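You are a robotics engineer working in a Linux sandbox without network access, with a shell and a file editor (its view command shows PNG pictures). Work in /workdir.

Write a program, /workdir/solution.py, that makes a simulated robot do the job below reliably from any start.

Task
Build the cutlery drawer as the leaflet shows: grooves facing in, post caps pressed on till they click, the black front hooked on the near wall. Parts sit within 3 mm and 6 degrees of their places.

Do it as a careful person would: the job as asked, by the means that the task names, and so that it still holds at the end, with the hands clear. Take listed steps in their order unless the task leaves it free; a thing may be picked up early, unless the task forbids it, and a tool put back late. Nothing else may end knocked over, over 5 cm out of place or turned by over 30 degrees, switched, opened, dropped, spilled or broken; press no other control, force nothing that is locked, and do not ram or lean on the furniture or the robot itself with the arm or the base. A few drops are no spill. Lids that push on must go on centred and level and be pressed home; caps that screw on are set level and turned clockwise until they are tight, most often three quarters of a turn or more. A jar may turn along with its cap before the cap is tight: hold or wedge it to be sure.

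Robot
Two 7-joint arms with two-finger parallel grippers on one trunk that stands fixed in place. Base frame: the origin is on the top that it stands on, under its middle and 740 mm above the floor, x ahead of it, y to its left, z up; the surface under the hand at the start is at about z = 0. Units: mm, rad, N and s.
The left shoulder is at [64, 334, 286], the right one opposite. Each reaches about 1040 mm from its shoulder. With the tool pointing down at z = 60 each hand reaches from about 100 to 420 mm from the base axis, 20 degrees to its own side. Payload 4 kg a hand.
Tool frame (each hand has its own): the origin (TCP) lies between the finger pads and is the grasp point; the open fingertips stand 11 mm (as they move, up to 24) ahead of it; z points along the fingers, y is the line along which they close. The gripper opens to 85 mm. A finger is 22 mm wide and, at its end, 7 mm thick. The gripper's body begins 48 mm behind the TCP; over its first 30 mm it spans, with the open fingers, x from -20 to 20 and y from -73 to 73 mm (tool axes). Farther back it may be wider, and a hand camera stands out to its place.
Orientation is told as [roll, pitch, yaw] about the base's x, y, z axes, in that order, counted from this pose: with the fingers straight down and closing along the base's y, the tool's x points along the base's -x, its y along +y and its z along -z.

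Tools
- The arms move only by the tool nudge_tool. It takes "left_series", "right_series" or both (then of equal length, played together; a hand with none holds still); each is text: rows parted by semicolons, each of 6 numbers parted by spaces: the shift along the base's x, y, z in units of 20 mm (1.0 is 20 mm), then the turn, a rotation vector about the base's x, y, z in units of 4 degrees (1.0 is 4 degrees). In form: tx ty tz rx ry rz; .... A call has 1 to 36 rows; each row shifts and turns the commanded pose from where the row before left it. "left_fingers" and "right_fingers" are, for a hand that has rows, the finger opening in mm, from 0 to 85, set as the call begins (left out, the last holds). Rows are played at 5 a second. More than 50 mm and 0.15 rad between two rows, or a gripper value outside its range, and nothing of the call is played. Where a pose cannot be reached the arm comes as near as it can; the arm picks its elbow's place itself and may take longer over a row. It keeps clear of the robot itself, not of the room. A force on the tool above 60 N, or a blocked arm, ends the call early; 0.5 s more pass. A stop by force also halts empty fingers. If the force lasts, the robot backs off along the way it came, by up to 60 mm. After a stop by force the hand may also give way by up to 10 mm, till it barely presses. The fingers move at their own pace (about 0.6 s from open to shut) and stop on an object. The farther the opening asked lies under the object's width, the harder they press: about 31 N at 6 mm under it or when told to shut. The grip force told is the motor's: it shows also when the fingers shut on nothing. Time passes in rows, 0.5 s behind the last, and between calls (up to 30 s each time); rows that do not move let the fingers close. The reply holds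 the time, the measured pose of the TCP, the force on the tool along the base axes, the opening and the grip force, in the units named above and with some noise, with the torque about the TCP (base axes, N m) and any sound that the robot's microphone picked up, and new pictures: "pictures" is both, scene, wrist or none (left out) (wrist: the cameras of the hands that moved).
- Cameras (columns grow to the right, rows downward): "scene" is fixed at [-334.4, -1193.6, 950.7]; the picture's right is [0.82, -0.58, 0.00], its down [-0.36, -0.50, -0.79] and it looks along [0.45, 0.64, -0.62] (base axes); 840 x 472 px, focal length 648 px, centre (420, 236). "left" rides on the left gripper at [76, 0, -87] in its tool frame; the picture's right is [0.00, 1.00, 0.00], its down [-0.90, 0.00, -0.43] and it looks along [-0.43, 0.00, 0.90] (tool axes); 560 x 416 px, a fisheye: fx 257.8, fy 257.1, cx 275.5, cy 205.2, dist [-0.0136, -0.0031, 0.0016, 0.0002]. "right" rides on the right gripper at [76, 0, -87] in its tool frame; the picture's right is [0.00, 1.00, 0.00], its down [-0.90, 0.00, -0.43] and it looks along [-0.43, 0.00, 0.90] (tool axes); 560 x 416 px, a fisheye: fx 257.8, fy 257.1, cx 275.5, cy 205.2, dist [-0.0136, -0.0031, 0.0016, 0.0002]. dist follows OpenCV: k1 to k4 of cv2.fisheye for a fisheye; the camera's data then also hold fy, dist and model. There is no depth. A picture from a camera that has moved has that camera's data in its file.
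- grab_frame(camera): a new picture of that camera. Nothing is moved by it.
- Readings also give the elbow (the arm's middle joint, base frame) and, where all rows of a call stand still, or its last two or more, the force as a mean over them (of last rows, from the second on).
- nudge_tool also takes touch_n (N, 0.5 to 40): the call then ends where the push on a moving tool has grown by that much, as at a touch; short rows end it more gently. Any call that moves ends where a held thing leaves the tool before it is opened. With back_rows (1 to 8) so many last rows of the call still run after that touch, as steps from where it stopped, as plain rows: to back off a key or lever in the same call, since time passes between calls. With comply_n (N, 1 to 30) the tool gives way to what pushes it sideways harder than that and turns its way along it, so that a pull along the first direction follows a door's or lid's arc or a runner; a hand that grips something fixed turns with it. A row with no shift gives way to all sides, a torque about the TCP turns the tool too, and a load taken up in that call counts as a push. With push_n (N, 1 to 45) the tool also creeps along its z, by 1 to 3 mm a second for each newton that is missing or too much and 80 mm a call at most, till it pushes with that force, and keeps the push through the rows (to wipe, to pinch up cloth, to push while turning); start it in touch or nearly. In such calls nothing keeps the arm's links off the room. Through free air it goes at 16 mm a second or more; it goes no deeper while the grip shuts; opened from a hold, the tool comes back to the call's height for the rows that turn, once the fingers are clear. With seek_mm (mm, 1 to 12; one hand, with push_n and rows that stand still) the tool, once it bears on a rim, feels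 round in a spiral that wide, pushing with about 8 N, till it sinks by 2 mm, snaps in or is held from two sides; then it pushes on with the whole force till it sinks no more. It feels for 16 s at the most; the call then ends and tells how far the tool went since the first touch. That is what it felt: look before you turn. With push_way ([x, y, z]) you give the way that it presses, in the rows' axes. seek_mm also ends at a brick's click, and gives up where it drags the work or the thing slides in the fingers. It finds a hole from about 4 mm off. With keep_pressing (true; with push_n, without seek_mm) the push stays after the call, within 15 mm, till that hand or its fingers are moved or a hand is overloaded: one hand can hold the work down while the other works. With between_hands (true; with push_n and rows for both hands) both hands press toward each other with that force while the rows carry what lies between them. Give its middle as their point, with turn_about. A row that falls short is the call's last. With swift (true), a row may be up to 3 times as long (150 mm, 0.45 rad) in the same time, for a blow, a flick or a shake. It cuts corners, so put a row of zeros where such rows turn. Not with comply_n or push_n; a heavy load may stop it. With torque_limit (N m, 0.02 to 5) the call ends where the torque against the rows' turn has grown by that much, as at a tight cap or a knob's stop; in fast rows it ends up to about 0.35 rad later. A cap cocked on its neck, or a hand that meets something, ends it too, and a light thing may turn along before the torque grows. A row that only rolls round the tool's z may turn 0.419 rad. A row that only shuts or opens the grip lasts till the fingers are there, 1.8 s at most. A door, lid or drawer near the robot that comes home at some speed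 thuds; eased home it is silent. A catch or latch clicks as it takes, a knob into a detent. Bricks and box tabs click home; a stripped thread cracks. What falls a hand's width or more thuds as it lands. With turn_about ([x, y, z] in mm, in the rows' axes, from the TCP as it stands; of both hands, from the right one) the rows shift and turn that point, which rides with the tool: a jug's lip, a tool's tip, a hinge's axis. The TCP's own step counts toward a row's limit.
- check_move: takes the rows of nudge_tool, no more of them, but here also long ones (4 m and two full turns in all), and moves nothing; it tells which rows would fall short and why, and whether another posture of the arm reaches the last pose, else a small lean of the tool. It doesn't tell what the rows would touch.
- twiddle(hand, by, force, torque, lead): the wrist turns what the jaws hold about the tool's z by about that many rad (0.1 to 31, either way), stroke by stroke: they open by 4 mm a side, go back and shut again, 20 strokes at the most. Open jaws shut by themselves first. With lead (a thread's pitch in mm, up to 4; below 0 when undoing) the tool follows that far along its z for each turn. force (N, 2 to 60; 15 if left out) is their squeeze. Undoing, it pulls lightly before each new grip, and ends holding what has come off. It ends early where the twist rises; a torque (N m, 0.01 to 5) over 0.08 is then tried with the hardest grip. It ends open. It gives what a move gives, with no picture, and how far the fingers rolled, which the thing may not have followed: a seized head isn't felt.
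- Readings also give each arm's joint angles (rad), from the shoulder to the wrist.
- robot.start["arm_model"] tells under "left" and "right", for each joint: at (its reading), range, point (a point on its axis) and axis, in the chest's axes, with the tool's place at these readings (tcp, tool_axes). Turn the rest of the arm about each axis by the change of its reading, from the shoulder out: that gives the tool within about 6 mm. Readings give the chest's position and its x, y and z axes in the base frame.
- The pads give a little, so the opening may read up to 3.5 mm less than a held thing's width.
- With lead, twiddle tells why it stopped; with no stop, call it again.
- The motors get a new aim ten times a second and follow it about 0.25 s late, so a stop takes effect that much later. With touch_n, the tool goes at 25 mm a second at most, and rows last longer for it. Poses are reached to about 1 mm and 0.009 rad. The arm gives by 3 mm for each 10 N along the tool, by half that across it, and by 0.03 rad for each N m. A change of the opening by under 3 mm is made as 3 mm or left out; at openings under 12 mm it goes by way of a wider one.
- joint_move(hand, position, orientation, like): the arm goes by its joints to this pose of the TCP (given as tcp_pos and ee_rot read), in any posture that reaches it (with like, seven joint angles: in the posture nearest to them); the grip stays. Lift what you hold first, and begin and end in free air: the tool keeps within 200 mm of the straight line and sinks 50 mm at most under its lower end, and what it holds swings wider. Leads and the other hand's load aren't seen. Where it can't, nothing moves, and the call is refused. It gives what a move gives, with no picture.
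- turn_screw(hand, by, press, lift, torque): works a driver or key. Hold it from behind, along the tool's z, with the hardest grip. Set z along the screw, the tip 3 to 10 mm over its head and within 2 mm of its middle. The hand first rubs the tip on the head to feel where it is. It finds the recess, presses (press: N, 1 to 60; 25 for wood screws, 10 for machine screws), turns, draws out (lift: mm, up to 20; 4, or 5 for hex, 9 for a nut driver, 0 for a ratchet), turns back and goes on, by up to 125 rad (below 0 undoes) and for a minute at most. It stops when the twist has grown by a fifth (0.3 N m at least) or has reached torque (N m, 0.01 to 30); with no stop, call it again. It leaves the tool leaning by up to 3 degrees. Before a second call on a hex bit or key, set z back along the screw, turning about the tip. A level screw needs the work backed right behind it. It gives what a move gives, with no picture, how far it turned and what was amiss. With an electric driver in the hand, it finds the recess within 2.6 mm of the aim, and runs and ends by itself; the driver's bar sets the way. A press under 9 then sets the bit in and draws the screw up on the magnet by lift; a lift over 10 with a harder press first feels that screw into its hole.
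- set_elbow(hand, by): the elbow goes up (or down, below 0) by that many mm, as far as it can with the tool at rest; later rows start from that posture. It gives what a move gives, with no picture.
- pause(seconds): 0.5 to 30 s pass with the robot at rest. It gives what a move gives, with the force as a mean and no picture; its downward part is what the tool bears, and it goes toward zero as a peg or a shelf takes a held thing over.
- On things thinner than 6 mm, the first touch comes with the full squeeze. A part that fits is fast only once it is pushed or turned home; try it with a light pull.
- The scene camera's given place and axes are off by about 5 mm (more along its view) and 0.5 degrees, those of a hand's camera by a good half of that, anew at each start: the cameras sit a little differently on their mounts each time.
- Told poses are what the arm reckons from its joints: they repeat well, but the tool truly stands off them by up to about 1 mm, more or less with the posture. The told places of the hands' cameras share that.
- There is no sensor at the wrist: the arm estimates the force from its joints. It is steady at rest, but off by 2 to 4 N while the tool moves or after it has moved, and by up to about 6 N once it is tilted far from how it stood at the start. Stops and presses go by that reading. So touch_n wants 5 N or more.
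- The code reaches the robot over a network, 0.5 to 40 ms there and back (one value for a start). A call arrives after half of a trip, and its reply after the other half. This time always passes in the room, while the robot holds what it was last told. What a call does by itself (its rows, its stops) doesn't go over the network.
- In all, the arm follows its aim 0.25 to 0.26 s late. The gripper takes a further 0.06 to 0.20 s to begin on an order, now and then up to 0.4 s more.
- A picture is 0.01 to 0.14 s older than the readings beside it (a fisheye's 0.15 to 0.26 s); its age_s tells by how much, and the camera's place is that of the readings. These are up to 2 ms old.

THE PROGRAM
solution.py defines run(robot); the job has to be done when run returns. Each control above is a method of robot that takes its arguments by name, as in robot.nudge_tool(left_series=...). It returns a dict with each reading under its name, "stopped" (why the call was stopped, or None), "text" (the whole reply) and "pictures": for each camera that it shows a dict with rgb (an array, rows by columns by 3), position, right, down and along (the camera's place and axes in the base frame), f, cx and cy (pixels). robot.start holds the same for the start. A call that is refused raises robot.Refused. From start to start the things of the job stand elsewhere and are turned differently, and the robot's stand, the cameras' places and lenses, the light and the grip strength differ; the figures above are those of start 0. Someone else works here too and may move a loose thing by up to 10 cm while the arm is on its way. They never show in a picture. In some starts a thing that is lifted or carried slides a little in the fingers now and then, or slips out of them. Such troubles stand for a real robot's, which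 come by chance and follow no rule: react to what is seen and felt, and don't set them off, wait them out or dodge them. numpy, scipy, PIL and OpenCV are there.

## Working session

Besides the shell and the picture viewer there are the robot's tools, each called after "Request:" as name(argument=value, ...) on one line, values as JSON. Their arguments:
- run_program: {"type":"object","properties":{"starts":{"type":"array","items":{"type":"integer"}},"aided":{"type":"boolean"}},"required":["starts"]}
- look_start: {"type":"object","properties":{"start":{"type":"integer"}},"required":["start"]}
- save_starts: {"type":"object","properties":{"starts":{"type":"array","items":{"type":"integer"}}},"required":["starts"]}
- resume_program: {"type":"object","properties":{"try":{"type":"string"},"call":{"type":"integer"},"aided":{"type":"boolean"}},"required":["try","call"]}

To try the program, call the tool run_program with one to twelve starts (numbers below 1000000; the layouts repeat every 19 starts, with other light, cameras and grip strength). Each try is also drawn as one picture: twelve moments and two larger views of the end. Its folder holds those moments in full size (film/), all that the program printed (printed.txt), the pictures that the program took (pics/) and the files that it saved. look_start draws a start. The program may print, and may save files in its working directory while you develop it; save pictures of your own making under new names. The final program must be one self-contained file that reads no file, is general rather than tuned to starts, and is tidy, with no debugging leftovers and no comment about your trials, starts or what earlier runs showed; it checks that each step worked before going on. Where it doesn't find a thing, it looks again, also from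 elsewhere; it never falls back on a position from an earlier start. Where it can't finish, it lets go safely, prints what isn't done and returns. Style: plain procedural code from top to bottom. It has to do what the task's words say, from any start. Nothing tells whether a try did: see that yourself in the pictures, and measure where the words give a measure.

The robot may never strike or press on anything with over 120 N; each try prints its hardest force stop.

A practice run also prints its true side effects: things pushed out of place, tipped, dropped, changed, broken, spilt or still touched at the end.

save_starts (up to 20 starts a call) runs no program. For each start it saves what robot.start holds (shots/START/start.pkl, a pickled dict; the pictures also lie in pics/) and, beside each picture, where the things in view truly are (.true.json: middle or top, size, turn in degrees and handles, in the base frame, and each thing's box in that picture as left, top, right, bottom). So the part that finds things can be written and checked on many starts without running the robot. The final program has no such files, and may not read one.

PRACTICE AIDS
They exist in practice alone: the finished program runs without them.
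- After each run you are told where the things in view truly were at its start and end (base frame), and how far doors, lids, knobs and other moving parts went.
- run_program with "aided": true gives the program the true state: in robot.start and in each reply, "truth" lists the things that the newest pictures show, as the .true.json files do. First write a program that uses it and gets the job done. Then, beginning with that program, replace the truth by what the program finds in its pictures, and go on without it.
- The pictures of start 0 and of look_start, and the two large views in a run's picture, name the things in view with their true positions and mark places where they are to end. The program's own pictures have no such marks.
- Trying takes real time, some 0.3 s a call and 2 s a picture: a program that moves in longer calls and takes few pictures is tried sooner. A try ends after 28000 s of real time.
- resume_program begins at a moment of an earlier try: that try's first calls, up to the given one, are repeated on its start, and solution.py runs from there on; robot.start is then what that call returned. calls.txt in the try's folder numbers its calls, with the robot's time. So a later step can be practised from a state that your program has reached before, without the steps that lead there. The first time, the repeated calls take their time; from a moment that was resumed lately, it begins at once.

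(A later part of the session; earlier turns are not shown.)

```bash
cd /workdir; cat src/10_shapes.py src/20_vision.py
```

```text
"""Builds the cutlery drawer in the leaflet's order.

Each part is found with the hand cameras, measured again from close by, gripped,
measured in the fingers, eased into its place and then checked there.
Units are mm, rad and N. Poses are 4 x 4 matrices in the robot's base frame.
"""
import itertools
from contextlib import suppress
from dataclasses import dataclass, replace
from functools import cache
from types import SimpleNamespace

import cv2
import numpy as np
from scipy.ndimage import binary_fill_holes, gaussian_filter1d, minimum_filter1d
from scipy.optimize import linear_sum_assignment
from scipy.spatial import cKDTree
from scipy.spatial.transform import Rotation

HANDS = ("left", "right")
DEG = np.pi / 180
cell = SimpleNamespace()  # what is known of the robot and the things, filled in by run()


class Trouble(Exception):
    """A step did not work out."""


class Lost(Trouble):
    """A part is not where it was thought to be."""


# ---------------------------------------------------------------- poses

def pose(x=0.0, y=0.0, z=0.0, rx=0.0, ry=0.0, rz=0.0):
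    """A shift and a rotation vector as a pose."""
    matrix = np.eye(4)
    matrix[:3, :3] = cv2.Rodrigues(np.array([rx, ry, rz], float))[0]
    matrix[:3, 3] = x, y, z
    return matrix


def unpose(matrix):
    return np.r_[matrix[:3, 3], Rotation.from_matrix(matrix[:3, :3]).as_rotvec()]


def between(first, second):
    """The second pose in the axes of the first."""
    return np.linalg.inv(first) @ second


def apply(matrix, points):
    return np.asarray(points, float) @ matrix[:3, :3].T + matrix[:3, 3]


def raised(matrix, by):
    return pose(z=by) @ matrix


def backed(tool, by):
    return tool @ pose(z=-by)


def at_height(matrix, z):
    return raised(matrix, z - matrix[2, 3])


def heading(matrix):
    return np.arctan2(matrix[1, 0], matrix[0, 0])


def wrap(angle):
    return (angle + np.pi) % (2 * np.pi) - np.pi


def lean_of(matrix):
    """The angle of a pose's z from the vertical."""
    return np.arccos(np.clip(matrix[2, 2], -1, 1))


def unit(vectors):
    return vectors / (np.linalg.norm(vectors, axis=-1, keepdims=True) + 1e-12)


DOWN = pose(rx=np.pi)  # fingers down, the camera on the +x side
HALF_TURN = pose(rz=np.pi)


# ---------------------------------------------------------------- shapes
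# A shape is a set of boxes (x0, x1, y0, y1, z0, z1) with points along its edges. A part's
# x runs along it, its grooves or hooks face +y and its origin is the middle of its foot.

@dataclass(eq=False)
class Shape:
    name: str
    colour: str
    size: np.ndarray
    boxes: np.ndarray
    edges: np.ndarray
    bulk: np.ndarray  # its boxes and what else of it a hand has to keep clear of
    cuts: tuple = ()


@dataclass(eq=False)
class Part:
    form: Shape
    at: np.ndarray
    score: float = 0.0


def inside(boxes, points, margin=0.0):
    points = points[:, None]
    return ((points > boxes[:, 0::2] - margin) & (points < boxes[:, 1::2] + margin)).all(2).any(1)


def hull_of(boxes):
    return np.c_[boxes[:, 0::2].min(0), boxes[:, 1::2].max(0)].reshape(1, 6)


def shape(name, colour, size, boxes, spacing=3.0, extras=()):
    """Each edge point has a tangent and the normals of the two faces that meet there."""
    boxes, axes, rows = np.array(boxes, float), np.eye(3), []
    for box, along in itertools.product(boxes, range(3)):
        a, b = (along + 1) % 3, (along + 2) % 3
        start, end = box[2 * along:2 * along + 2]
        count = max(3, int((end - start) / spacing))
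        for side_a, side_b in itertools.product((0, 1), repeat=2):
            corner = axes[a] * box[2 * a + side_a] + axes[b] * box[2 * b + side_b]
            for t in np.linspace(start, end, count + 2)[1:-1]:
                rows.append([corner + axes[along] * t, axes[along],
                             axes[a] * (2 * side_a - 1), axes[b] * (2 * side_b - 1)])
    rows = np.array(rows)
    point, first, second = rows[:, 0], 0.2 * rows[:, 2], 0.2 * rows[:, 3]
    covered = inside(boxes, point + first - second) | inside(boxes, point - first + second)
    return Shape(name, colour, np.array(size, float), boxes, rows[~covered], np.vstack([boxes, *extras]))


def spans(length, cuts):
    """The stretches of a board that its 7 mm cuts leave."""
    ends = [-length / 2] + [c + side for c in cuts for side in (-3.5, 3.5)] + [length / 2]
    return list(zip(ends[0::2], ends[1::2]))


def wall_shape(name, length, grooves):
    boxes = [(-length / 2, length / 2, -5, 1, 0, 60)]
    boxes += [(a, b, 1, 5, 0, 60) for a, b in spans(length, grooves)]
    wall = shape(name, "pale", (length, 10, 60), boxes)
    wall.cuts = grooves
    return wall


def divider_shape(name, length, notches, whole, notched):
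    boxes = [(-length / 2, length / 2, -3, 3, *whole)]
    boxes += [(a, b, -3, 3, *notched) for a, b in spans(length, notches)]
    return shape(name, "brown", (length, 6, 42), boxes)


def rails_shape(form):
    """The stretch of a rack's two rails in which a part of this form stands."""
    gauge, reach = (50, 25) if form.size[0] < 200 else (40, 25 if form.size[1] < 10 else 38)
    return shape("rails", "pale", (2 * gauge + 20, 2 * reach, RAIL - RACK),
                 [(x - 10, x + 10, -reach, reach, -RACK, RAIL - RACK) for x in (-gauge, gauge)], 20.0)


def bin_shape():
    boxes = [(-39.5, 39.5, y, y + 3, 0, 56) for y in (-27.5, 24.5)]
    boxes += [(x, x + 3, -24.5, 24.5, 0, 56) for x in (-39.5, 36.5)]
    tub = shape("bin", "teal", (79, 55, 56), boxes + [(-36.5, 36.5, -24.5, 24.5, 0, 2)], 2.0)
    points = tub.edges[:, 0]
    tub.edges = tub.edges[(np.abs(points[:, :2]) < (33, 21)).any(1) & (points[:, 2] > 50)]  # all but its rim is rounded
    return tub


def ring(centre, radius, up):
    """Edge points round the top (up = 1) or the foot (up = -1) of a cylinder."""
    angles = np.linspace(0, 2 * np.pi, int(3.3 * radius), endpoint=False)
    out = np.c_[np.cos(angles), np.sin(angles), 0 * angles]
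    return np.array([[centre + radius * o, (-o[1], o[0], 0), o, (0, 0, up)] for o in out])


def cap_shape():
    cap = shape("post cap", "grey", (24, 24, 15), [(-8.4, 8.4, -8.4, 8.4, 0, 15)],
                extras=[(-12, 12, -6, 6, 0, 15), (-6, 6, -12, 12, 0, 15)])
    cap.edges = np.vstack([ring((0, 0, 15), 10.6, 1), ring((0, 0, 0), 11.8, -1)])
    return cap


def at_corners(boxes):
    """Boxes given about a post, outward, at all four posts."""
    return [(*sorted(x + np.sign(x) * np.array(box[:2])), *sorted(y + np.sign(y) * np.array(box[2:4])), *box[4:])
            for (x, y), box in itertools.product(POSTS, boxes)]


def bottom_shape():
    post = [(-6, 12, -6, 12), (-12, -5.8, -12, -5.8), (5.8, 12, -12, -6), (-12, -6, 5.8, 12)]
    boxes = [(-102, 102, -142, 142, 4, FLOOR)] + at_corners([(*piece, FLOOR, RIM) for piece in post])
    pegs_and_jig = at_corners([(-6, 6, -6, 6, RIM, RIM + 8), (-13, 28, -28, 28, 0, 10)])
    bottom = shape("drawer bottom", "white", (204, 284, FLOOR), boxes, 4.0, pegs_and_jig)
    pegs = [ring((x, y, RIM + 8), 4, 1) for x, y in POSTS]
    bottom.edges = np.vstack([bottom.edges[bottom.edges[:, 0, 2] >= FLOOR], *pegs])
    return bottom


RACK, RAIL, FLOOR, RIM = 4.0, 14.0, 12.0, 72.0  # heights of the racks' slots and rails, the drawer's floor and posts
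WORKPLACE = np.array([(-320, 100, -560, 480, -10, 300)])  # this job's part of the bench, in the drawer's frame
GROOVES = (-64, 0, 64)
POSTS = [(90, 130), (90, -130), (-90, 130), (-90, -130)]
BOTTOM = bottom_shape()
LONG_WALL = wall_shape("long wall", 245, GROOVES)
SHORT_WALL = wall_shape("short wall", 165, (0,))
LONG_DIVIDER = divider_shape("long divider", 257, GROOVES, (0, 21), (21, 42))
CROSS_DIVIDER = divider_shape("cross divider", 177, (0,), (21, 42), (0, 21))
BIN = bin_shape()
CAP = cap_shape()
FRONT = shape("front", "black", (284, 16, 80), [
    (-142, 142, -8, 8, 0, 80),
    (-117, -93, 8, 30, 65, 68), (-117, -93, 27, 30, 51, 65),
    (93, 117, 8, 30, 65, 68), (93, 117, 27, 30, 51, 65)], extras=[(-65, 65, -35, -8, 35, 45)])
BOARDS = [LONG_WALL, SHORT_WALL, LONG_DIVIDER, CROSS_DIVIDER]
FORMS = BOARDS + [BIN, CAP, FRONT]
RAILS = {form: rails_shape(form) for form in BOARDS + [FRONT]}
SEATS = {  # the leaflet's steps in order, in the drawer's frame
    LONG_WALL: [pose(90, 0, FLOOR, rz=np.pi / 2), pose(-90, 0, FLOOR, rz=-np.pi / 2)],
    SHORT_WALL: [pose(0, 130, FLOOR, rz=np.pi), pose(0, -130, FLOOR)],
    LONG_DIVIDER: [pose(0, 0, FLOOR, rz=np.pi / 2)],
    CROSS_DIVIDER: [pose(0, y, FLOOR) for y in GROOVES],
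    BIN: [pose(-44, 32, FLOOR), pose(44, -32, FLOOR)],
    CAP: [pose(x, y, RIM) for x, y in POSTS],
    FRONT: [pose(-111, 0, 7, rz=-np.pi / 2)]}


# ---------------------------------------------------------------- cameras

def project(view, points):
    """Columns and rows of points in a hand camera's fisheye picture."""
    local = (points - view.camera[:3, 3]) @ view.camera[:3, :3]
    off_axis = np.hypot(local[..., 0], local[..., 1])
    angle = np.arctan2(off_axis, local[..., 2])
    scale = angle * np.polyval(view.bend, angle ** 2) / np.maximum(off_axis, 1e-9)
    return local[..., :2] * scale[..., None] * view.focal + view.centre


def sample(image, pixels):
    """The picture's values at any array of pixels."""
    flat = pixels.reshape(-1, 2).astype(np.float32)
    padded = np.resize(flat, (len(flat) // 1024 + 1, 1024, 2))
    values = cv2.remap(image, padded, None, cv2.INTER_LINEAR, borderMode=cv2.BORDER_REPLICATE)
    return values.reshape(-1, *image.shape[2:])[:len(flat)].reshape(pixels.shape[:-1] + image.shape[2:])


def finger_lead(width):
    """How far the fingertips stand ahead of the TCP at this opening."""
    return np.sqrt(57.0 ** 2 - (width / 2 - 5) ** 2) - 32.7


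def hand_outline(width):
    """Boxes in the tool's frame that hide things from its camera."""
    boxes, lead, half = [(-22, 22, -42, 42, -200, -56)], finger_lead(width), width / 2
    for side in (-1, 1):
        boxes.append((-12.5, 12.5, *sorted(side * (half + np.array([-0.3, 12]))), -30, lead + 2))
        boxes.append((-21, 21, *sorted(side * (half + np.array([-0.6, 14]))), -45, lead - 41))
        boxes.append((-21, 21, *sorted(side * np.array([min(half, 5 + half / 2) - 0.6, half + 14])), -110, -38))
        boxes.append((-10, 10, *sorted(side * np.array([half + 10, 90])), -110, lead - 47))
    return np.array(boxes, float)


def make_view(hand, picture, tool, width):
    told = np.eye(4)
    told[:3] = np.array([picture[key] for key in ("right", "down", "along", "position")]).T
    rgb = np.asarray(picture["rgb"], np.float32)
    return SimpleNamespace(
        hand=hand, rgb=rgb, maps={}, told=told, camera=told @ cell.mount[hand], tool=tool,
        outline=hand_outline(width), focal=np.array([picture["f"], picture["fy"]]),
        centre=np.array([picture["cx"], picture["cy"]]), bend=np.r_[picture["dist"][::-1], 1.0])


TINTS = {  # warmth, greenness and lightness, as logarithms against the white plate: mean, spread
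    "pale": ((0.42, 0.06, 0.0), (0.22, 0.09, 0.35)),
    "brown": ((0.70, -0.045, -0.97), (0.25, 0.10, 0.47)),
    "black": ((-0.06, -0.01, -1.45), (0.26, 0.07, 0.55)),
    "grey": ((-0.04, -0.012, -0.87), (0.14, 0.05, 0.60)),
    "teal": ((-0.59, 0.27, -0.55), (0.27, 0.14, 0.65)),
    "shaded pale": ((0.68, 0.05, -0.8), (0.25, 0.10, 0.9)),
    "shaded brown": ((1.05, -0.03, -1.6), (0.35, 0.13, 0.6)),
    "deep brown": ((0.62, -0.10, -2.5), (0.30, 0.08, 0.3)),
    "dark": ((0.05, -0.01, -1.8), (0.30, 0.09, 0.75)),
    "shaded teal": ((-0.74, 0.32, -1.2), (0.26, 0.15, 1.2)),
    "deep teal": ((-0.34, 0.15, -2.55), (0.17, 0.10, 0.35)),
    "white": ((0.02, 0.01, -0.07), (0.13, 0.05, 0.40))}


def likeness(view, colour):
    """How much each pixel has this colour, 0 to 1."""
    if colour not in view.maps:
        red, green, blue = cv2.split(np.log(cv2.GaussianBlur(view.rgb, (0, 0), 0.7) / cell.white[view.hand] + 0.05))
        mean, spread = TINTS[colour]
        tints = np.dstack([red - blue, green - (red + blue) / 2, green])
        view.maps[colour] = np.exp(-0.5 * (((tints - mean) / spread) ** 2).sum(2)).astype(np.float32)
    return view.maps[colour]


def crossed(boxes, frame, eye, points):
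    """Whether the line from each point to the eye passes through one of the boxes."""
    back = np.linalg.inv(frame)
    start = apply(back, points)[:, None]
    ray = apply(back, eye) - start + 1e-9
    hit = np.ones(len(points), bool)
    for group in (hull_of(boxes), boxes):
        first, second = ((group[:, k::2] - start[hit]) / ray[hit] for k in (0, 1))
        enter = np.maximum(np.minimum(first, second).max(2), 0)
        leave = np.minimum(np.maximum(first, second).min(2), 1)
        hit[hit] = (enter < leave).any(1)
    return hit


def visible(view, points, things=()):
    """Whether points are in the picture, hidden neither by the hand nor by things (shape, pose)."""
    pixels = project(view, points)
    size = np.array(view.rgb.shape[1::-1])
    shown = ((pixels > 5) & (pixels < size - 6)).all(1)
    shown &= np.linalg.norm(pixels - size / 2, axis=1) < size[0] / 2 - 12
    for boxes, frame in [(view.outline, view.tool)] + [(s.boxes, at) for s, at in things]:
        shown[shown] = ~crossed(boxes, frame, view.camera[:3, 3], points[shown])
    return shown


# ---------------------------------------------------------------- fitting a shape's edges

def edges_in_view(view, form, at, others):
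    """The edge points that this view should show."""
    edges = form.edges
    eye = apply(np.linalg.inv(at), view.camera[:3, 3])
    facing = np.einsum("nkj,nj->nk", edges[:, 2:], unit(eye - edges[:, 0]))
    edges = edges[(facing.max(1) > 0.15) & ((facing.min(1) < 0) | (form.colour != "teal"))]
    clear = edges[:, 0] + 0.3 * (edges[:, 2] + edges[:, 3])
    return edges[visible(view, apply(at, clear), [(form, at)] + list(others))]


def colour_steps(colours):
    """For rows of colours a quarter pixel apart: the strength of the step at each, plain and against the grain."""
    slope = 4 * np.linalg.norm(gaussian_filter1d(colours, 2.5, axis=1, order=1), axis=2)
    return slope, slope / (3.0 + 0.03 * gaussian_filter1d(colours.mean(2), 8, axis=1))


def edge_profiles(view, form, at, edges, reach):
    """The steps across each edge point, from the inside out. A bin stands out by its lack of red."""
    pixels = project(view, apply(at, edges[:, 0]))
    along = unit(project(view, apply(at, edges[:, 0] + edges[:, 1])) - pixels)
    outward = project(view, apply(at, edges[:, 0] + (edges[:, 2] + edges[:, 3]) * (1, 1, 0))) - pixels
    across = along @ np.array([[0, 1], [-1, 0]])
    across *= np.where((across * outward).sum(1) < 0, -1, 1)[:, None]
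    steps = np.arange(-4 * reach - 8, 4 * reach + 9) / 4
    grid = pixels[:, None] + steps[:, None] * across[:, None]
    colours = np.mean([sample(view.rgb, grid + k * along[:, None]) for k in (-1.5, -0.5, 0.5, 1.5)], 0)
    if form.colour == "teal":
        redness = colours / cell.white[view.hand] @ (200, 0, -200)
        slope = contrast = np.maximum(gaussian_filter1d(redness, 3, order=1), 0)
    else:
        slope, contrast = colour_steps(colours)
    return pixels, across, slope[:, 8:-8], contrast[:, 8:-8]


def find_edges(view, form, at, edges, reach):
    """Where the picture has a step near each edge point, its direction and how sure that is."""
    pixels, across, slope, contrast = edge_profiles(view, form, at, edges, reach)
    steps = np.linspace(-reach, reach, slope.shape[1])
    peaks = (slope[:, 1:-1] >= slope[:, :-2]) & (slope[:, 1:-1] > slope[:, 2:])
    merit = peaks * (np.sqrt(contrast) * np.exp(-0.5 * (steps / reach) ** 2))[:, 1:-1]
    rows, best = np.arange(len(edges)), merit.argmax(1) + 1
    before, peak, after = (slope[rows, best + k] for k in (-1, 0, 1))
    nudge = np.clip((before - after) / (2 * (before - 2 * peak + after) - 1e-9), -1, 1) / 4
    sure = np.clip(contrast[rows, best] - 0.6, 0, 1) * peaks.any(1)
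    return pixels + across * (steps[best] + nudge)[:, None], across, sure


def settle(arrange, guess, spread, reaches):
    """Moves the unknowns till the edges of the (view, shape, pose, others) that arrange gives
    for them lie on the pictures' edges. Spread says how far each may be from its guess.
    Returns them, and each edge point with whether it was found."""
    guess, spread = np.array(guess, float), np.array(spread, float)
    values, free = guess.copy(), np.flatnonzero(spread)
    for reach in reaches:
        marks = []
        for view, form, at, others in arrange(values):
            edges = edges_in_view(view, form, at, others)
            marks.append((edges, *find_edges(view, form, at, edges, reach)))
        sure = np.concatenate([mark[3] for mark in marks])

        def misses(trial):
            return np.concatenate([((project(view, apply(at, edges[:, 0])) - found) * across).sum(1)
                                   for (view, _, at, _), (edges, found, across, _) in zip(arrange(trial), marks)])

        miss = misses(values)
        slopes = np.array([(misses(values + 0.01 * spread * np.eye(len(values))[k]) - miss) / 0.01 for k in free]).T
        step = np.zeros(len(free))
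        for scale in np.geomspace(reach, reach / 5, 8):
            weight = 2 * sure / (1 + ((miss + slopes @ step) / scale) ** 2) ** 2
            weighted = slopes.T * weight
            step = -np.linalg.solve(weighted @ slopes + np.eye(len(free)),
                                    weighted @ miss + (values - guess)[free] / spread[free])
        values[free] += step * spread[free]
    found = (np.abs(misses(values)) < reach / 1.5) & (sure > 0.2)
    return values, np.concatenate([mark[0] for mark in marks]), found
```

```bash
cd /workdir; cat src/30_search.py src/40_arms.py
```

```text
# ---------------------------------------------------------------- finding things in pictures

def level_grid(origin, counts, step):
    """Points on the level plane around the origin; rows run along its x."""
    x, y = np.meshgrid(*[(np.arange(n) - (n - 1) / 2) * step for n in counts], indexing="ij")
    return apply(origin, np.stack([x, y, 0 * x], -1))


def spot_drawer(view):
    """The score and pose of the best white plate of the drawer's size with darker bench all round."""
    white = view.rgb.min(2) / np.percentile(view.rgb.min(2), 97)
    best = (-1.0, None)
    for yaw in np.arange(-42, 43, 3) * DEG:
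        points = level_grid(pose(*view.tool[:2, 3], FLOOR, rz=yaw), (150, 220), 4.0)
        shown = visible(view, points.reshape(-1, 3)).reshape(150, 220)
        plan = np.where(shown, np.minimum(sample(white, project(view, points)), 0.8), 0.4)
        sides = [np.roll(strip, side * (half - 1), axis) - np.roll(strip, side * (half + 2), axis)
                 for axis, half, strip in ((0, 25, cv2.blur(plan, (51, 3))), (1, 35, cv2.blur(plan, (3, 31))))
                 for side in (-1, 1)]
        score = np.min(sides, 0) + np.mean(sides, 0)
        peak = np.unravel_index(score.argmax(), score.shape)
        if score[peak] > best[0]:
            best = score[peak], pose(*points[peak][:2], rz=yaw)
    return best


def plan_of(colour, views, points):
    """How much the points have this colour, judged most by the views from straight above."""
    total, weights = 0.4e-6, 1e-6  # what no view shows stays undecided
    for view in views:
        ray = view.camera[:3, 3] - points
        distance = np.linalg.norm(ray, axis=-1)
        weight = (ray[..., 2] / distance) ** 4 * (200 / distance) ** 2
        weight[weight < 0.004] = 0
        weight[weight > 0] *= visible(view, points[weight > 0])
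        total, weights = total + weight * sample(likeness(view, colour), project(view, points)), weights + weight
    return (total / weights).astype(np.float32)


def top_pattern(form, yaw, step):
    """Weights that sum a plan over the form's top face, less its border and what is beyond a board's ends."""
    length, width = form.size[:2] / 2
    count = int((length + 26) / step) * 2 + 1
    x, y, _ = np.abs(level_grid(pose(rz=-yaw), (count, count), step)).transpose(2, 0, 1)
    outside = np.hypot(x, y) - length if form is CAP else np.maximum(x - length, y - width)
    if form is BIN:
        outside = np.abs(outside + 1.5) - 1.5
    areas = [(1, np.clip(0.5 - outside / step, 0, 1)), (-1, (outside > 2) & (outside < 7))]
    if length > 5 * width:
        areas.append((-0.8, (np.abs(x - length - 14) < 10) & (y < width)))
    return sum(weight * area / area.sum() for weight, area in areas)


def spot(form, views, origin, extent, step=2.0):
    """What looks like the form in an area around the origin, each with its score."""
    points = level_grid(at_height(origin, form.size[2] + 2), [int(e / step) for e in extent], step)
    plan = plan_of(form.colour, views, points)
    yaws = [0.0] if form is CAP else np.linspace(0, np.pi, 2 * int(form.size[0] / 4), endpoint=False)
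    best, best_yaw = np.full(plan.shape, -1.0), np.zeros(plan.shape)
    for yaw in yaws:
        score = cv2.filter2D(plan, -1, top_pattern(form, yaw, step), borderType=cv2.BORDER_CONSTANT)
        best_yaw[score > best] = yaw
        best = np.maximum(best, score)
    peaks = (best >= cv2.dilate(best, np.ones((9, 9)))) & (best > 0.22)
    return [Part(form, pose(*point[:2], 2, rz=heading(origin) + yaw), score)
            for score, point, yaw in zip(best[peaks], points[peaks], best_yaw[peaks])]


def leaflet_edge(views):
    """For places along the drawer's y, how far behind its middle the white of the leaflets begins."""
    points = level_grid(at_height(cell.drawer @ pose(165), 0), (20, 330), 4.0)
    white = cv2.blur(plan_of("white", views, points), (9, 1)) > 0.35
    first = np.where(white.any(0), white.argmax(0), len(white))
    return apply(np.linalg.inv(cell.drawer), points[0])[:, 1], minimum_filter1d(125 + 4 * first, 41)


def assembly(drawer):
    """The bottom and all that is built on it, as shapes and poses."""
    return [(BOTTOM, drawer)] + [(form, drawer @ local) for form, local in cell.built]


def scenery(but=None):
    return (assembly(cell.drawer) + [(RAILS[slot.form], slot.at) for slot in cell.slots]
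            + [(part.form, part.at) for part in cell.loose + cell.astray if part is not but])


def footing(part):
    """The height at which a part stands: in a rack's slot or on the bench."""
    in_slot = any((np.abs(between(slot.at, part.at)[:2, 3]) < (90, 8)).all() for slot in cell.slots)
    return RACK if part.form in RAILS and (in_slot or not cell.slots) else 0.0


def overlaps(part, form, at):
    """Whether the part, seen from above, covers some of another thing."""
    length, width = part.form.size[:2] / 2
    points = apply(between(at, part.at), box_points([(-length, length, -width, width, 0, 0)], 4))
    return (np.abs(points[:, :2]) < form.size[:2] / 2 - 3 * (form is CAP)).all(1).any()


def free_seats(form):
    taken = [seat[:3, 3] for other, seat in cell.built if other is form]
    return [seat for seat in SEATS[form] if not any(np.allclose(seat[:3, 3], place) for place in taken)]


def in_stock(form):
    return [part for part in cell.loose if part.form is form]


def robot_feet():
    """Where the two arms and the mast between them stand on the bench."""
    return np.array([shoulder[:2] for shoulder in cell.shoulder.values()] + [(0, 0)])


def take_stock(views, origin, extent):
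    """Adds the likeliest loose parts in an area to the stock, as many of each form as are missing."""
    wanted = [form for form in FORMS for _ in free_seats(form)[len(in_stock(form)):]]
    finds = [part for form in FORMS if form in wanted for part in spot(form, views, origin, extent)]
    for part in sorted(finds, key=lambda part: -part.score):
        taken = [(BOTTOM, cell.drawer)] + [(other.form, other.at) for other in cell.loose]
        ours = inside(WORKPLACE, between(cell.drawer, part.at)[None, :3, 3], 70)[0]
        on_robot = np.linalg.norm(robot_feet() - part.at[:2, 3], axis=1).min() < 55
        if ours and not on_robot and part.form in wanted and not any(overlaps(part, *other) for other in taken):
            wanted.remove(part.form)
            cell.loose.append(part)
            measure(part, sorted(views, key=lambda view: np.linalg.norm(view.camera[:3, 3] - part.at[:3, 3]))[:2])


def outline_found(form, edges, found):
    """How well the outline of the form's top was found, 0 to 1."""
    top = edges[:, 0, 2] > form.size[2] - 0.1
    ends = top & (np.abs(edges[:, 0, 0]) > form.size[0] / 2 - 0.6)
    shares = [found[part].sum() / (part.sum() + 1) for part in (top, top if form is CAP else ends)]
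    return np.sqrt(shares[0] * shares[1])


def faces_right(form, at, views):
    """Whether a wall's dark grooves or the front's grey hooks show on its +y side rather than on the other."""
    marks = [(x + dx, 3.2, 60) for x in form.cuts for dx in (-1.5, 0, 1.5)]
    if form is FRONT:
        marks = box_points([(x - 7, x + 7, 15, 25, 68, 68) for x in (-105, 105)], 4)
    evidence = 0.0
    for view in views:
        points = np.array([apply(at, marks), apply(at @ HALF_TURN, marks)])
        shown = visible(view, points[0]) & visible(view, points[1])
        image = likeness(view, "grey") if form is FRONT else -np.log(view.rgb[..., 1] + 5)
        this, other = sample(image, project(view, points))
        evidence += ((this - other) * shown).mean()
    return evidence > 0


def measure(part, views):
    """Fits a standing part to the views and finds which way it faces. Returns how well it fits."""
    form, others, fits = part.form, scenery(part), []
    sided = form is FRONT or bool(form.cuts)
    for turn in (0, np.pi) if sided else (0,):
        start = at_height(part.at, footing(part)) @ pose(rz=turn)
        values, edges, found = settle(
            lambda v: [(view, form, start @ pose(*v[:3], rz=v[3]), others) for view in views],
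            np.zeros(4), (5, 5, 0.2, 0 if form is CAP else 0.06), (8, 5, 3, 3) if form is BIN else (8, 5, 3, 2, 2))
        at, quality = start @ pose(*values[:3], rz=values[3]), outline_found(form, edges, found)
        fits.append(((sided and faces_right(form, at, views)) + quality + found.sum() / (len(found) + 1), quality, at))
    _, quality, part.at = max(fits, key=lambda fit: fit[0])
    return quality


def find_near(part, view):
    """Finds a part again in a close view. Returns whether it is there."""
    others = [(other.form, other.at) for other in cell.loose if other is not part] + [(BOTTOM, cell.drawer)]
    finds = [find for find in spot(part.form, [view], part.at, part.form.size[:2] + 200)
             if not any(overlaps(find, *other) for other in others)]
    before = part.at
    for find in sorted(finds, key=lambda find: np.linalg.norm(find.at[:2, 3] - before[:2, 3]) / 300 - find.score)[:3]:
        part.at = find.at
        quality = measure(part, [view])
        trace("near", find.score, quality)
        if quality > 0.5:
            return True
    part.at = before
    return False


# ---------------------------------------------------------------- what the arms can reach

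UPPER_ARM, FOREARM, WRIST = 421.0, 314.0, 309.0
CAMERA = np.array([76.0, 0.0, -87.0])  # in the tool's frame
HIGH = 330.0  # a height of the TCP that clears all that stands on the bench
TOLD_AXES = np.diag([-1, 1, -1])  # the tool's axes where its orientation is told as zero
SHORT = "it fell short"


def posture(hand, tool):
    """Elbow, wrist, the wrist's bend and the last joint's angle, with the elbow up."""
    shoulder, along = cell.shoulder[hand], tool[:3, 2]
    wrist = tool[:3, 3] - WRIST * along
    span = np.linalg.norm(wrist - shoulder)
    out = (wrist - shoulder) / span
    cosine = np.clip((UPPER_ARM ** 2 + span ** 2 - FOREARM ** 2) / (2 * UPPER_ARM * span), -1, 1)
    elbow = shoulder + UPPER_ARM * (out * cosine + unit((0, 0, 1) - out * out[2]) * np.sqrt(1 - cosine ** 2))
    forearm = unit(wrist - elbow) @ tool[:3, :3]
    return elbow, wrist, np.arccos(forearm[2]), np.arctan2(forearm[1], forearm[0])


def box_points(boxes, spacing):
    grids = [np.meshgrid(*[np.linspace(box[k], box[k + 1], int((box[k + 1] - box[k]) / spacing) + 2)
                           for k in (0, 2, 4)]) for box in boxes]
    return np.concatenate([np.stack(grid, -1).reshape(-1, 3) for grid in grids])


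def hand_points(width):
    """Points of the fingers and their links, in slices, and of the gripper, its camera and the wrist."""
    lead, half, elbows = finger_lead(width), width / 2, 62 + width / 10
    slices = [(11, half + 7, lead), (11, half + 8, lead - 12), (12, half + 11, lead - 24), (14, half + 15, lead - 36),
              (20, half + 33, lead - 46), (20, elbows, -58 - width / 3), (20, elbows, -95)]
    finger = np.unique(box_points([(-x, x, half, y, z, z) for x, y, z in slices], 8), axis=0)
    body = box_points([(-20, 20, -25, 25, -60, -48), (-36, 36, -36, 36, -300, -70), (55, 98, -22, 22, -125, -76),
                       (40, 82, -45, 45, -200, -155)], 24)
    return np.concatenate([finger, finger * (1, -1, 1), body])


def strain(hand, tool, points):
    """0 for an easy pose, more towards the arm's limits, and infinite where the arm cannot
    take it or would bring the points (in the tool's frame) near the robot or the leaflets."""
    elbow, wrist, bend, twist = posture(hand, tool)
    span = np.linalg.norm(wrist - cell.shoulder[hand])
    beyond = -np.sign(cell.shoulder[hand][1]) * tool[1, 3]  # how far it is on the other arm's side
    if not (252 < span < 727 and 0.2 < bend < 1.9 and beyond < 470):
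        return np.inf
    if wrist[0] < cell.shoulder[hand][0] + 20 and abs(wrist[1] - cell.shoulder[hand][1]) < 150:
        return np.inf  # behind the shoulder, where the arm winds up
    points = apply(tool, points)
    from_mast = np.linalg.norm(np.linspace(elbow, wrist, 6)[:, :2], axis=1).min()
    for other, shoulder in cell.shoulder.items():
        room = np.where(points[:, 2] < 120, 54, 66 if other == hand else 80)
        if (np.linalg.norm(points[:, :2] - shoulder[:2], axis=1) < room).any():
            return np.inf
    if (np.linalg.norm(points[:, :2], axis=1) < 55).any() or from_mast < 100:
        return np.inf  # the mast between the arms
    if cell.drawer is not None:
        local = apply(np.linalg.inv(cell.drawer), points)
        room = np.interp(local[:, 1], *cell.leaflets) + np.minimum(0.45 * local[:, 2], 60)
        if ((local[:, 2] < 285) & (local[:, 0] > room)).any():
            return np.inf  # the leaflets that stand behind the drawer
    from_other = np.linalg.norm((wrist - cell.shoulder[HANDS[hand == "left"]])[:2])
    costs = ((285 - span) / 30, (span - 600) / 100, (0.3 - bend) * 8, (abs(twist) - 2.3) * 3,
             (160 - from_mast) / 25, (170 - from_other) / 20, (beyond - 300) / 100)
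    return np.maximum(costs, 0).sum()


def apart(tree, points, gap):
    return tree is None or np.isinf(tree.query(points, distance_upper_bound=gap)[0]).all()


def easy(hand, tool, points):
    """The strain of a pose to stop at: the last joint must be off its stop there."""
    return strain(hand, tool, points) if abs(posture(hand, tool)[3]) < 2.8 else np.inf


def yaw_and_lean(tool):
    """Splits the tool's orientation into a turn about the vertical and a lean from it."""
    yaw = 2 * np.arctan2(*Rotation.from_matrix(tool[:3, :3] @ DOWN[:3, :3]).as_quat()[2:])
    return yaw, unpose(pose(rz=-yaw) @ tool @ DOWN)[3:]


def leg(start, end, turns):
    """Poses on the straight way to the end, one for each row, with so many extra full turns."""
    (yaw, lean), (end_yaw, end_lean) = yaw_and_lean(start), yaw_and_lean(end)
    turn = wrap(end_yaw - yaw) + 2 * np.pi * turns
    shift = end[:3, 3] - start[:3, 3]
    rows = int(max(np.linalg.norm(shift) / 42, np.hypot(turn, np.linalg.norm(end_lean - lean)) / 0.13)) + 1
    return [pose(*(start[:3, 3] + t * shift), rz=yaw + t * turn) @ pose(0, 0, 0, *(lean + t * (end_lean - lean))) @ DOWN
            for t in np.arange(1, rows + 1) / rows]


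def occupied(hand, fingers=None):
    """Points of the hand, opened as it is or wider, and of its load."""
    points = hand_points(max(opening(hand), fingers or 0))[::3]
    if cell.load and cell.load.hand == hand:
        points = np.concatenate([points, apply(cell.load.held, box_points(cell.load.form.boxes, 30))])
    return points


def route(hand, stops, points, beside):
    """A way through the stops that keeps clear, also of the points beside, with the last joint in range, or None."""
    way = [cell.aim[hand]]
    joint = cell.reading[hand + "_joint angles"][6] * cell.twist_sign[hand]
    for stop in stops:
        if stop is not stops[-1] and min(np.abs(stop - other).max() for other in (way[-1], stops[-1])) < 1e-6:
            continue
        for turns in (0, 1, -1):
            poses = leg(way[-1], stop, turns)
            twists = np.unwrap([posture(hand, p)[3] for p in [way[-1]] + poses])
            twists += 2 * np.pi * np.round((joint - twists[0]) / (2 * np.pi))
            if np.abs(twists[1:]).max() < max(2.95, abs(twists[0]) + 0.02):
                break
        else:
            return None
        if stop is not stops[0] and not all(np.isfinite(strain(hand, p, points)) and apart(beside, apply(p, points), 25)
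                                            for p in poses[:-1]):
            return None
        way, joint = way + poses, twists[-1]
    return way[1:]


# ---------------------------------------------------------------- moving

def measured(hand):
    tool = pose(*cell.reading[hand + "_tcp_pos"])
    tool[:3, :3] = Rotation.from_euler("xyz", cell.reading[hand + "_ee_rot"]).as_matrix() @ TOLD_AXES
    return tool


def opening(hand):
    return cell.reading[hand + "_width"]


def force(hand):
    return np.array(cell.reading[hand + "_ft_force"])


def short_of(hand, tool):
    miss = unpose(between(tool, measured(hand)))
    return np.linalg.norm(miss[:3]) > 4 or np.linalg.norm(miss[3:]) > 0.04


def command(control, **arguments):
    """Calls one of the robot's controls and notes its readings."""
    try:
        reply = getattr(cell.robot, control)(**arguments)
    except cell.robot.Refused as refusal:
        raise Trouble("a move was refused (%s)" % refusal) from None
    cell.reading.update({key: value for key, value in reply.items() if key != "pictures"})
    cell.clicks += "snap" in reply["text"] or "click" in reply["text"]
    return reply


def play(hand, poses, fingers=None, **options):
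    """Moves the hand's aim through the poses. Returns why it was stopped, or None."""
    if fingers is not None:
        options[hand + "_fingers"] = float(fingers)
    poses = steps(cell.aim[hand], poses[0], 48) + list(poses[1:])
    for first in range(0, len(poses), 36):
        way = [cell.aim[hand]] + poses[first:first + 36]
        rows = [np.r_[(b[:3, 3] - a[:3, 3]) / 20, unpose(b @ np.linalg.inv(a))[3:] / (4 * DEG)]
                for a, b in zip(way, way[1:])]
        options[hand + "_series"] = "; ".join(" ".join("%.5f" % value for value in row) for row in rows)
        reply = command("nudge_tool", **options)
        stopped = reply["stopped"] or ("out of reach" in reply["text"] and short_of(hand, way[-1]) and SHORT)
        cell.aim[hand] = way[-1]
        if stopped:
            cell.aim[hand] = measured(hand)
            return stopped
    return None


def anchor(hand):
    """In free air: brings the reckoned aim to within the arm's smallest step of where the hand is."""
    tool, limit = measured(hand), np.repeat([0.35, 0.003], 3)
    cell.aim[hand] = tool @ pose(*np.clip(unpose(between(tool, cell.aim[hand])), -limit, limit))


def steps(start, end, length):
    """Poses on a short straight way, so many mm apart."""
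    change = unpose(between(start, end))
    count = int(max(np.linalg.norm(change[:3]) / length, np.linalg.norm(change[3:]) / 0.14)) + 1
    return [start @ pose(*(change * k / count)) for k in range(1, count + 1)]


def glide(hand, tool, length=25.0, fingers=None, **options):
    return play(hand, steps(cell.aim[hand], tool, length), fingers, **options)


def park_pose(hand):
    side = np.sign(cell.shoulder[hand][1])
    return pose(*(cell.shoulder[hand][:2] + (215, 345 * side)), HIGH, rz=1.2 * side) @ DOWN


def bulge(hand, start, end):
    """A stop, if one is needed, that keeps a way from passing close over the shoulder, where the arm winds up."""
    base, poses = cell.shoulder[hand][:2], [start] + leg(start, end, 0)
    radii = [np.linalg.norm(p[:2, 3] - base) for p in poses]
    k = int(np.argmin(radii))
    if radii[k] > min(radii[0], radii[-1], 340) - 25:
        return []
    return [pose(*(min(360, max(radii)) - radii[k]) * unit(poses[k][:2, 3] - base)) @ poses[k]]


def detours(hand, tool, points):
    """Stops on the way to a pose: up, across and down; first straight and low, then round and high."""
    here, base = cell.aim[hand], cell.shoulder[hand][:2]
    level = 108 - min(apply(p, points)[:, 2].min() - p[2, 3] for p in (here, tool))
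    outward = unit((here[:2, 3] + tool[:2, 3]) / 2 - base)
    hubs = [] if cell.drawer is None else [cell.drawer[:2, 3]]
    for height in (level, level + 70, max(HIGH, level + 205)):
        start, end = (at_height(p, max(p[2, 3], height)) for p in (here, tool))
        yield [start] + bulge(hand, start, end) + [end, tool]
        for hub in [None] + hubs + [base + 330 * outward, base + 480 * outward]:
            yield [start] + ([] if hub is None else [pose(*(hub - p[:2, 3])) @ p for p in (start, end)]) + [end, tool]
    chance = np.random.default_rng(0)
    for _ in range(300):
        start, end = (at_height(p, max(p[2, 3], level)) for p in (here, tool))
        hubs = [pose(*(p[:2, 3] + chance.normal(0, 130, 2)), level + chance.uniform(0, 220),
                     rz=heading(p) + chance.normal(0, 0.8)) @ DOWN for p in (here, tool)]
        if all(np.isfinite(strain(hand, hub, points)) for hub in hubs):
            yield [start] + hubs + [end, tool]


def raise_elbow(hand):
    """Brings the elbow back up where it has sunk to one side."""
    sunk = posture(hand, measured(hand))[0] - cell.reading[hand + "_elbow"]
    if np.linalg.norm(sunk) > 60 and sunk[2] > 8:
        trace("elbow", np.round(sunk))
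        with suppress(Trouble):
            command("set_elbow", hand=hand, by=300)
        anchor(hand)


def wound_up(hand, limit=2.0):
    """Whether the shoulder, the upper arm or the forearm has rolled over, so that the elbow cannot stay up."""
    return np.abs(cell.reading[hand + "_joint angles"])[[0, 2, 4]].max() > limit


def go(hand, tool, fingers=None, alone=True):
    """Takes the hand through free air to a pose. If it is to be alone, the other hand is parked first."""
    other = HANDS[hand == "left"]
    if alone and not cell.parked[other]:
        park(other, alone=False)
    beside = None if alone else cKDTree(apply(measured(other), occupied(other)))
    points = occupied(hand, fingers)
    way = next(filter(None, (route(hand, stops, points, beside) for stops in detours(hand, tool, points))), None)
    if way is None:
        raise Trouble("the %s hand finds no clear way" % hand)
    cell.parked[hand] = False
    for stretch in np.array_split(way, len(way) // 11 + 1):
        raise_elbow(hand)
        stopped = play(hand, stretch, fingers)
        if stopped == SHORT:  # a step towards its own side gives the arm room again
            glide(hand, pose(*60 * unit((park_pose(hand) - cell.aim[hand])[:2, 3])) @ cell.aim[hand], 12, touch_n=8)
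        if stopped:
            raise Trouble("the %s hand did not get there (%s)" % (hand, stopped))
    anchor(hand)
    if np.linalg.norm((tool - measured(hand))[:3, 3]) > 5:
        raise Trouble("the %s hand did not get there" % hand)


def straighten(hand):
    """Moves the arm by its joints into its plain posture, high over its parking place."""
    tool = raised(park_pose(hand), 50)
    if glide(hand, at_height(cell.aim[hand], tool[2, 3])):
        raise Trouble("the %s hand does not get up" % hand)
    bearing = np.arctan2(*(tool[:3, 3] - cell.shoulder[hand])[1::-1])
    like = np.array([bearing * cell.swing_sign[hand], 0.25, 0, 1.3, 0, 1.6, 0])
    turn = Rotation.from_matrix(tool[:3, :3] @ TOLD_AXES).as_euler("xyz")
    trace("unwind", cell.reading[hand + "_joint angles"], np.round(measured(hand)[:3, 3]), bool(cell.load))
    command("joint_move", hand=hand, position=tool[:3, 3].tolist(), orientation=turn.tolist(), like=like.tolist())
    trace("unwound", cell.reading[hand + "_joint angles"], np.round(unpose(between(tool, measured(hand))), 2))
    cell.aim[hand] = measured(hand)


def park(hand, alone=True):
    """Takes the hand out to its side. An arm that has wound itself up is put straight."""
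    try:
        go(hand, park_pose(hand), alone=alone)
    except Trouble:
        if not wound_up(hand):
            raise
        straighten(hand)
    cell.parked[hand] = True
    if wound_up(hand, 1.3):
        with suppress(Trouble):
            straighten(hand)


def travel(hand, tool, fingers=None, alone=True):
    """Goes to a pose; by way of the parking place if the arm is wound up, or winds up on the way."""
    if not wound_up(hand):
        try:
            return go(hand, tool, fingers, alone)
        except Trouble:
            if not wound_up(hand):
                raise
    park(hand, alone)
    return go(hand, tool, fingers, alone)


def look(hand):
    """A picture from the hand's camera, with the hand at rest."""
    reply = command("nudge_tool", **{hand + "_series": "0 0 0 0 0 0"}, pictures="wrist")
    return make_view(hand, reply["pictures"][hand], measured(hand), opening(hand))


def wake(robot):
    """Takes in the robot's state and lifts both hands clear."""
    model = robot.start["arm_model"]
    cell.robot, cell.reading, cell.drawer, cell.leaflets = robot, dict(robot.start), None, ([0], [125])
    cell.built, cell.loose, cell.slots, cell.shunned, cell.searched = [], [], [], [], []
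    cell.astray = []  # parts that may have fallen, as they were last known; without a score, only roughly
    cell.white, cell.load, cell.clicks = {}, None, 0
    chest = np.array(robot.start["chest position"])
    cell.shoulder = {h: chest + (*model[h]["point"][0][:2], model[h]["point"][1][2]) for h in HANDS}
    cell.swing_sign = {h: np.sign(model[h]["axis"][0][2]) for h in HANDS}
    cell.twist_sign = {h: -np.sign(np.dot(model[h]["axis"][6], model[h]["tool_axes"][2])) for h in HANDS}
    cell.mount = {h: np.eye(4) for h in HANDS}
    cell.drawer_for = {}  # the drawer's pose as each arm reckons it
    cell.aim = {h: measured(h) for h in HANDS}
    cell.parked = {h: True for h in HANDS}
    for hand in HANDS:
        glide(hand, at_height(cell.aim[hand], max(HIGH, cell.aim[hand][2, 3])))
```

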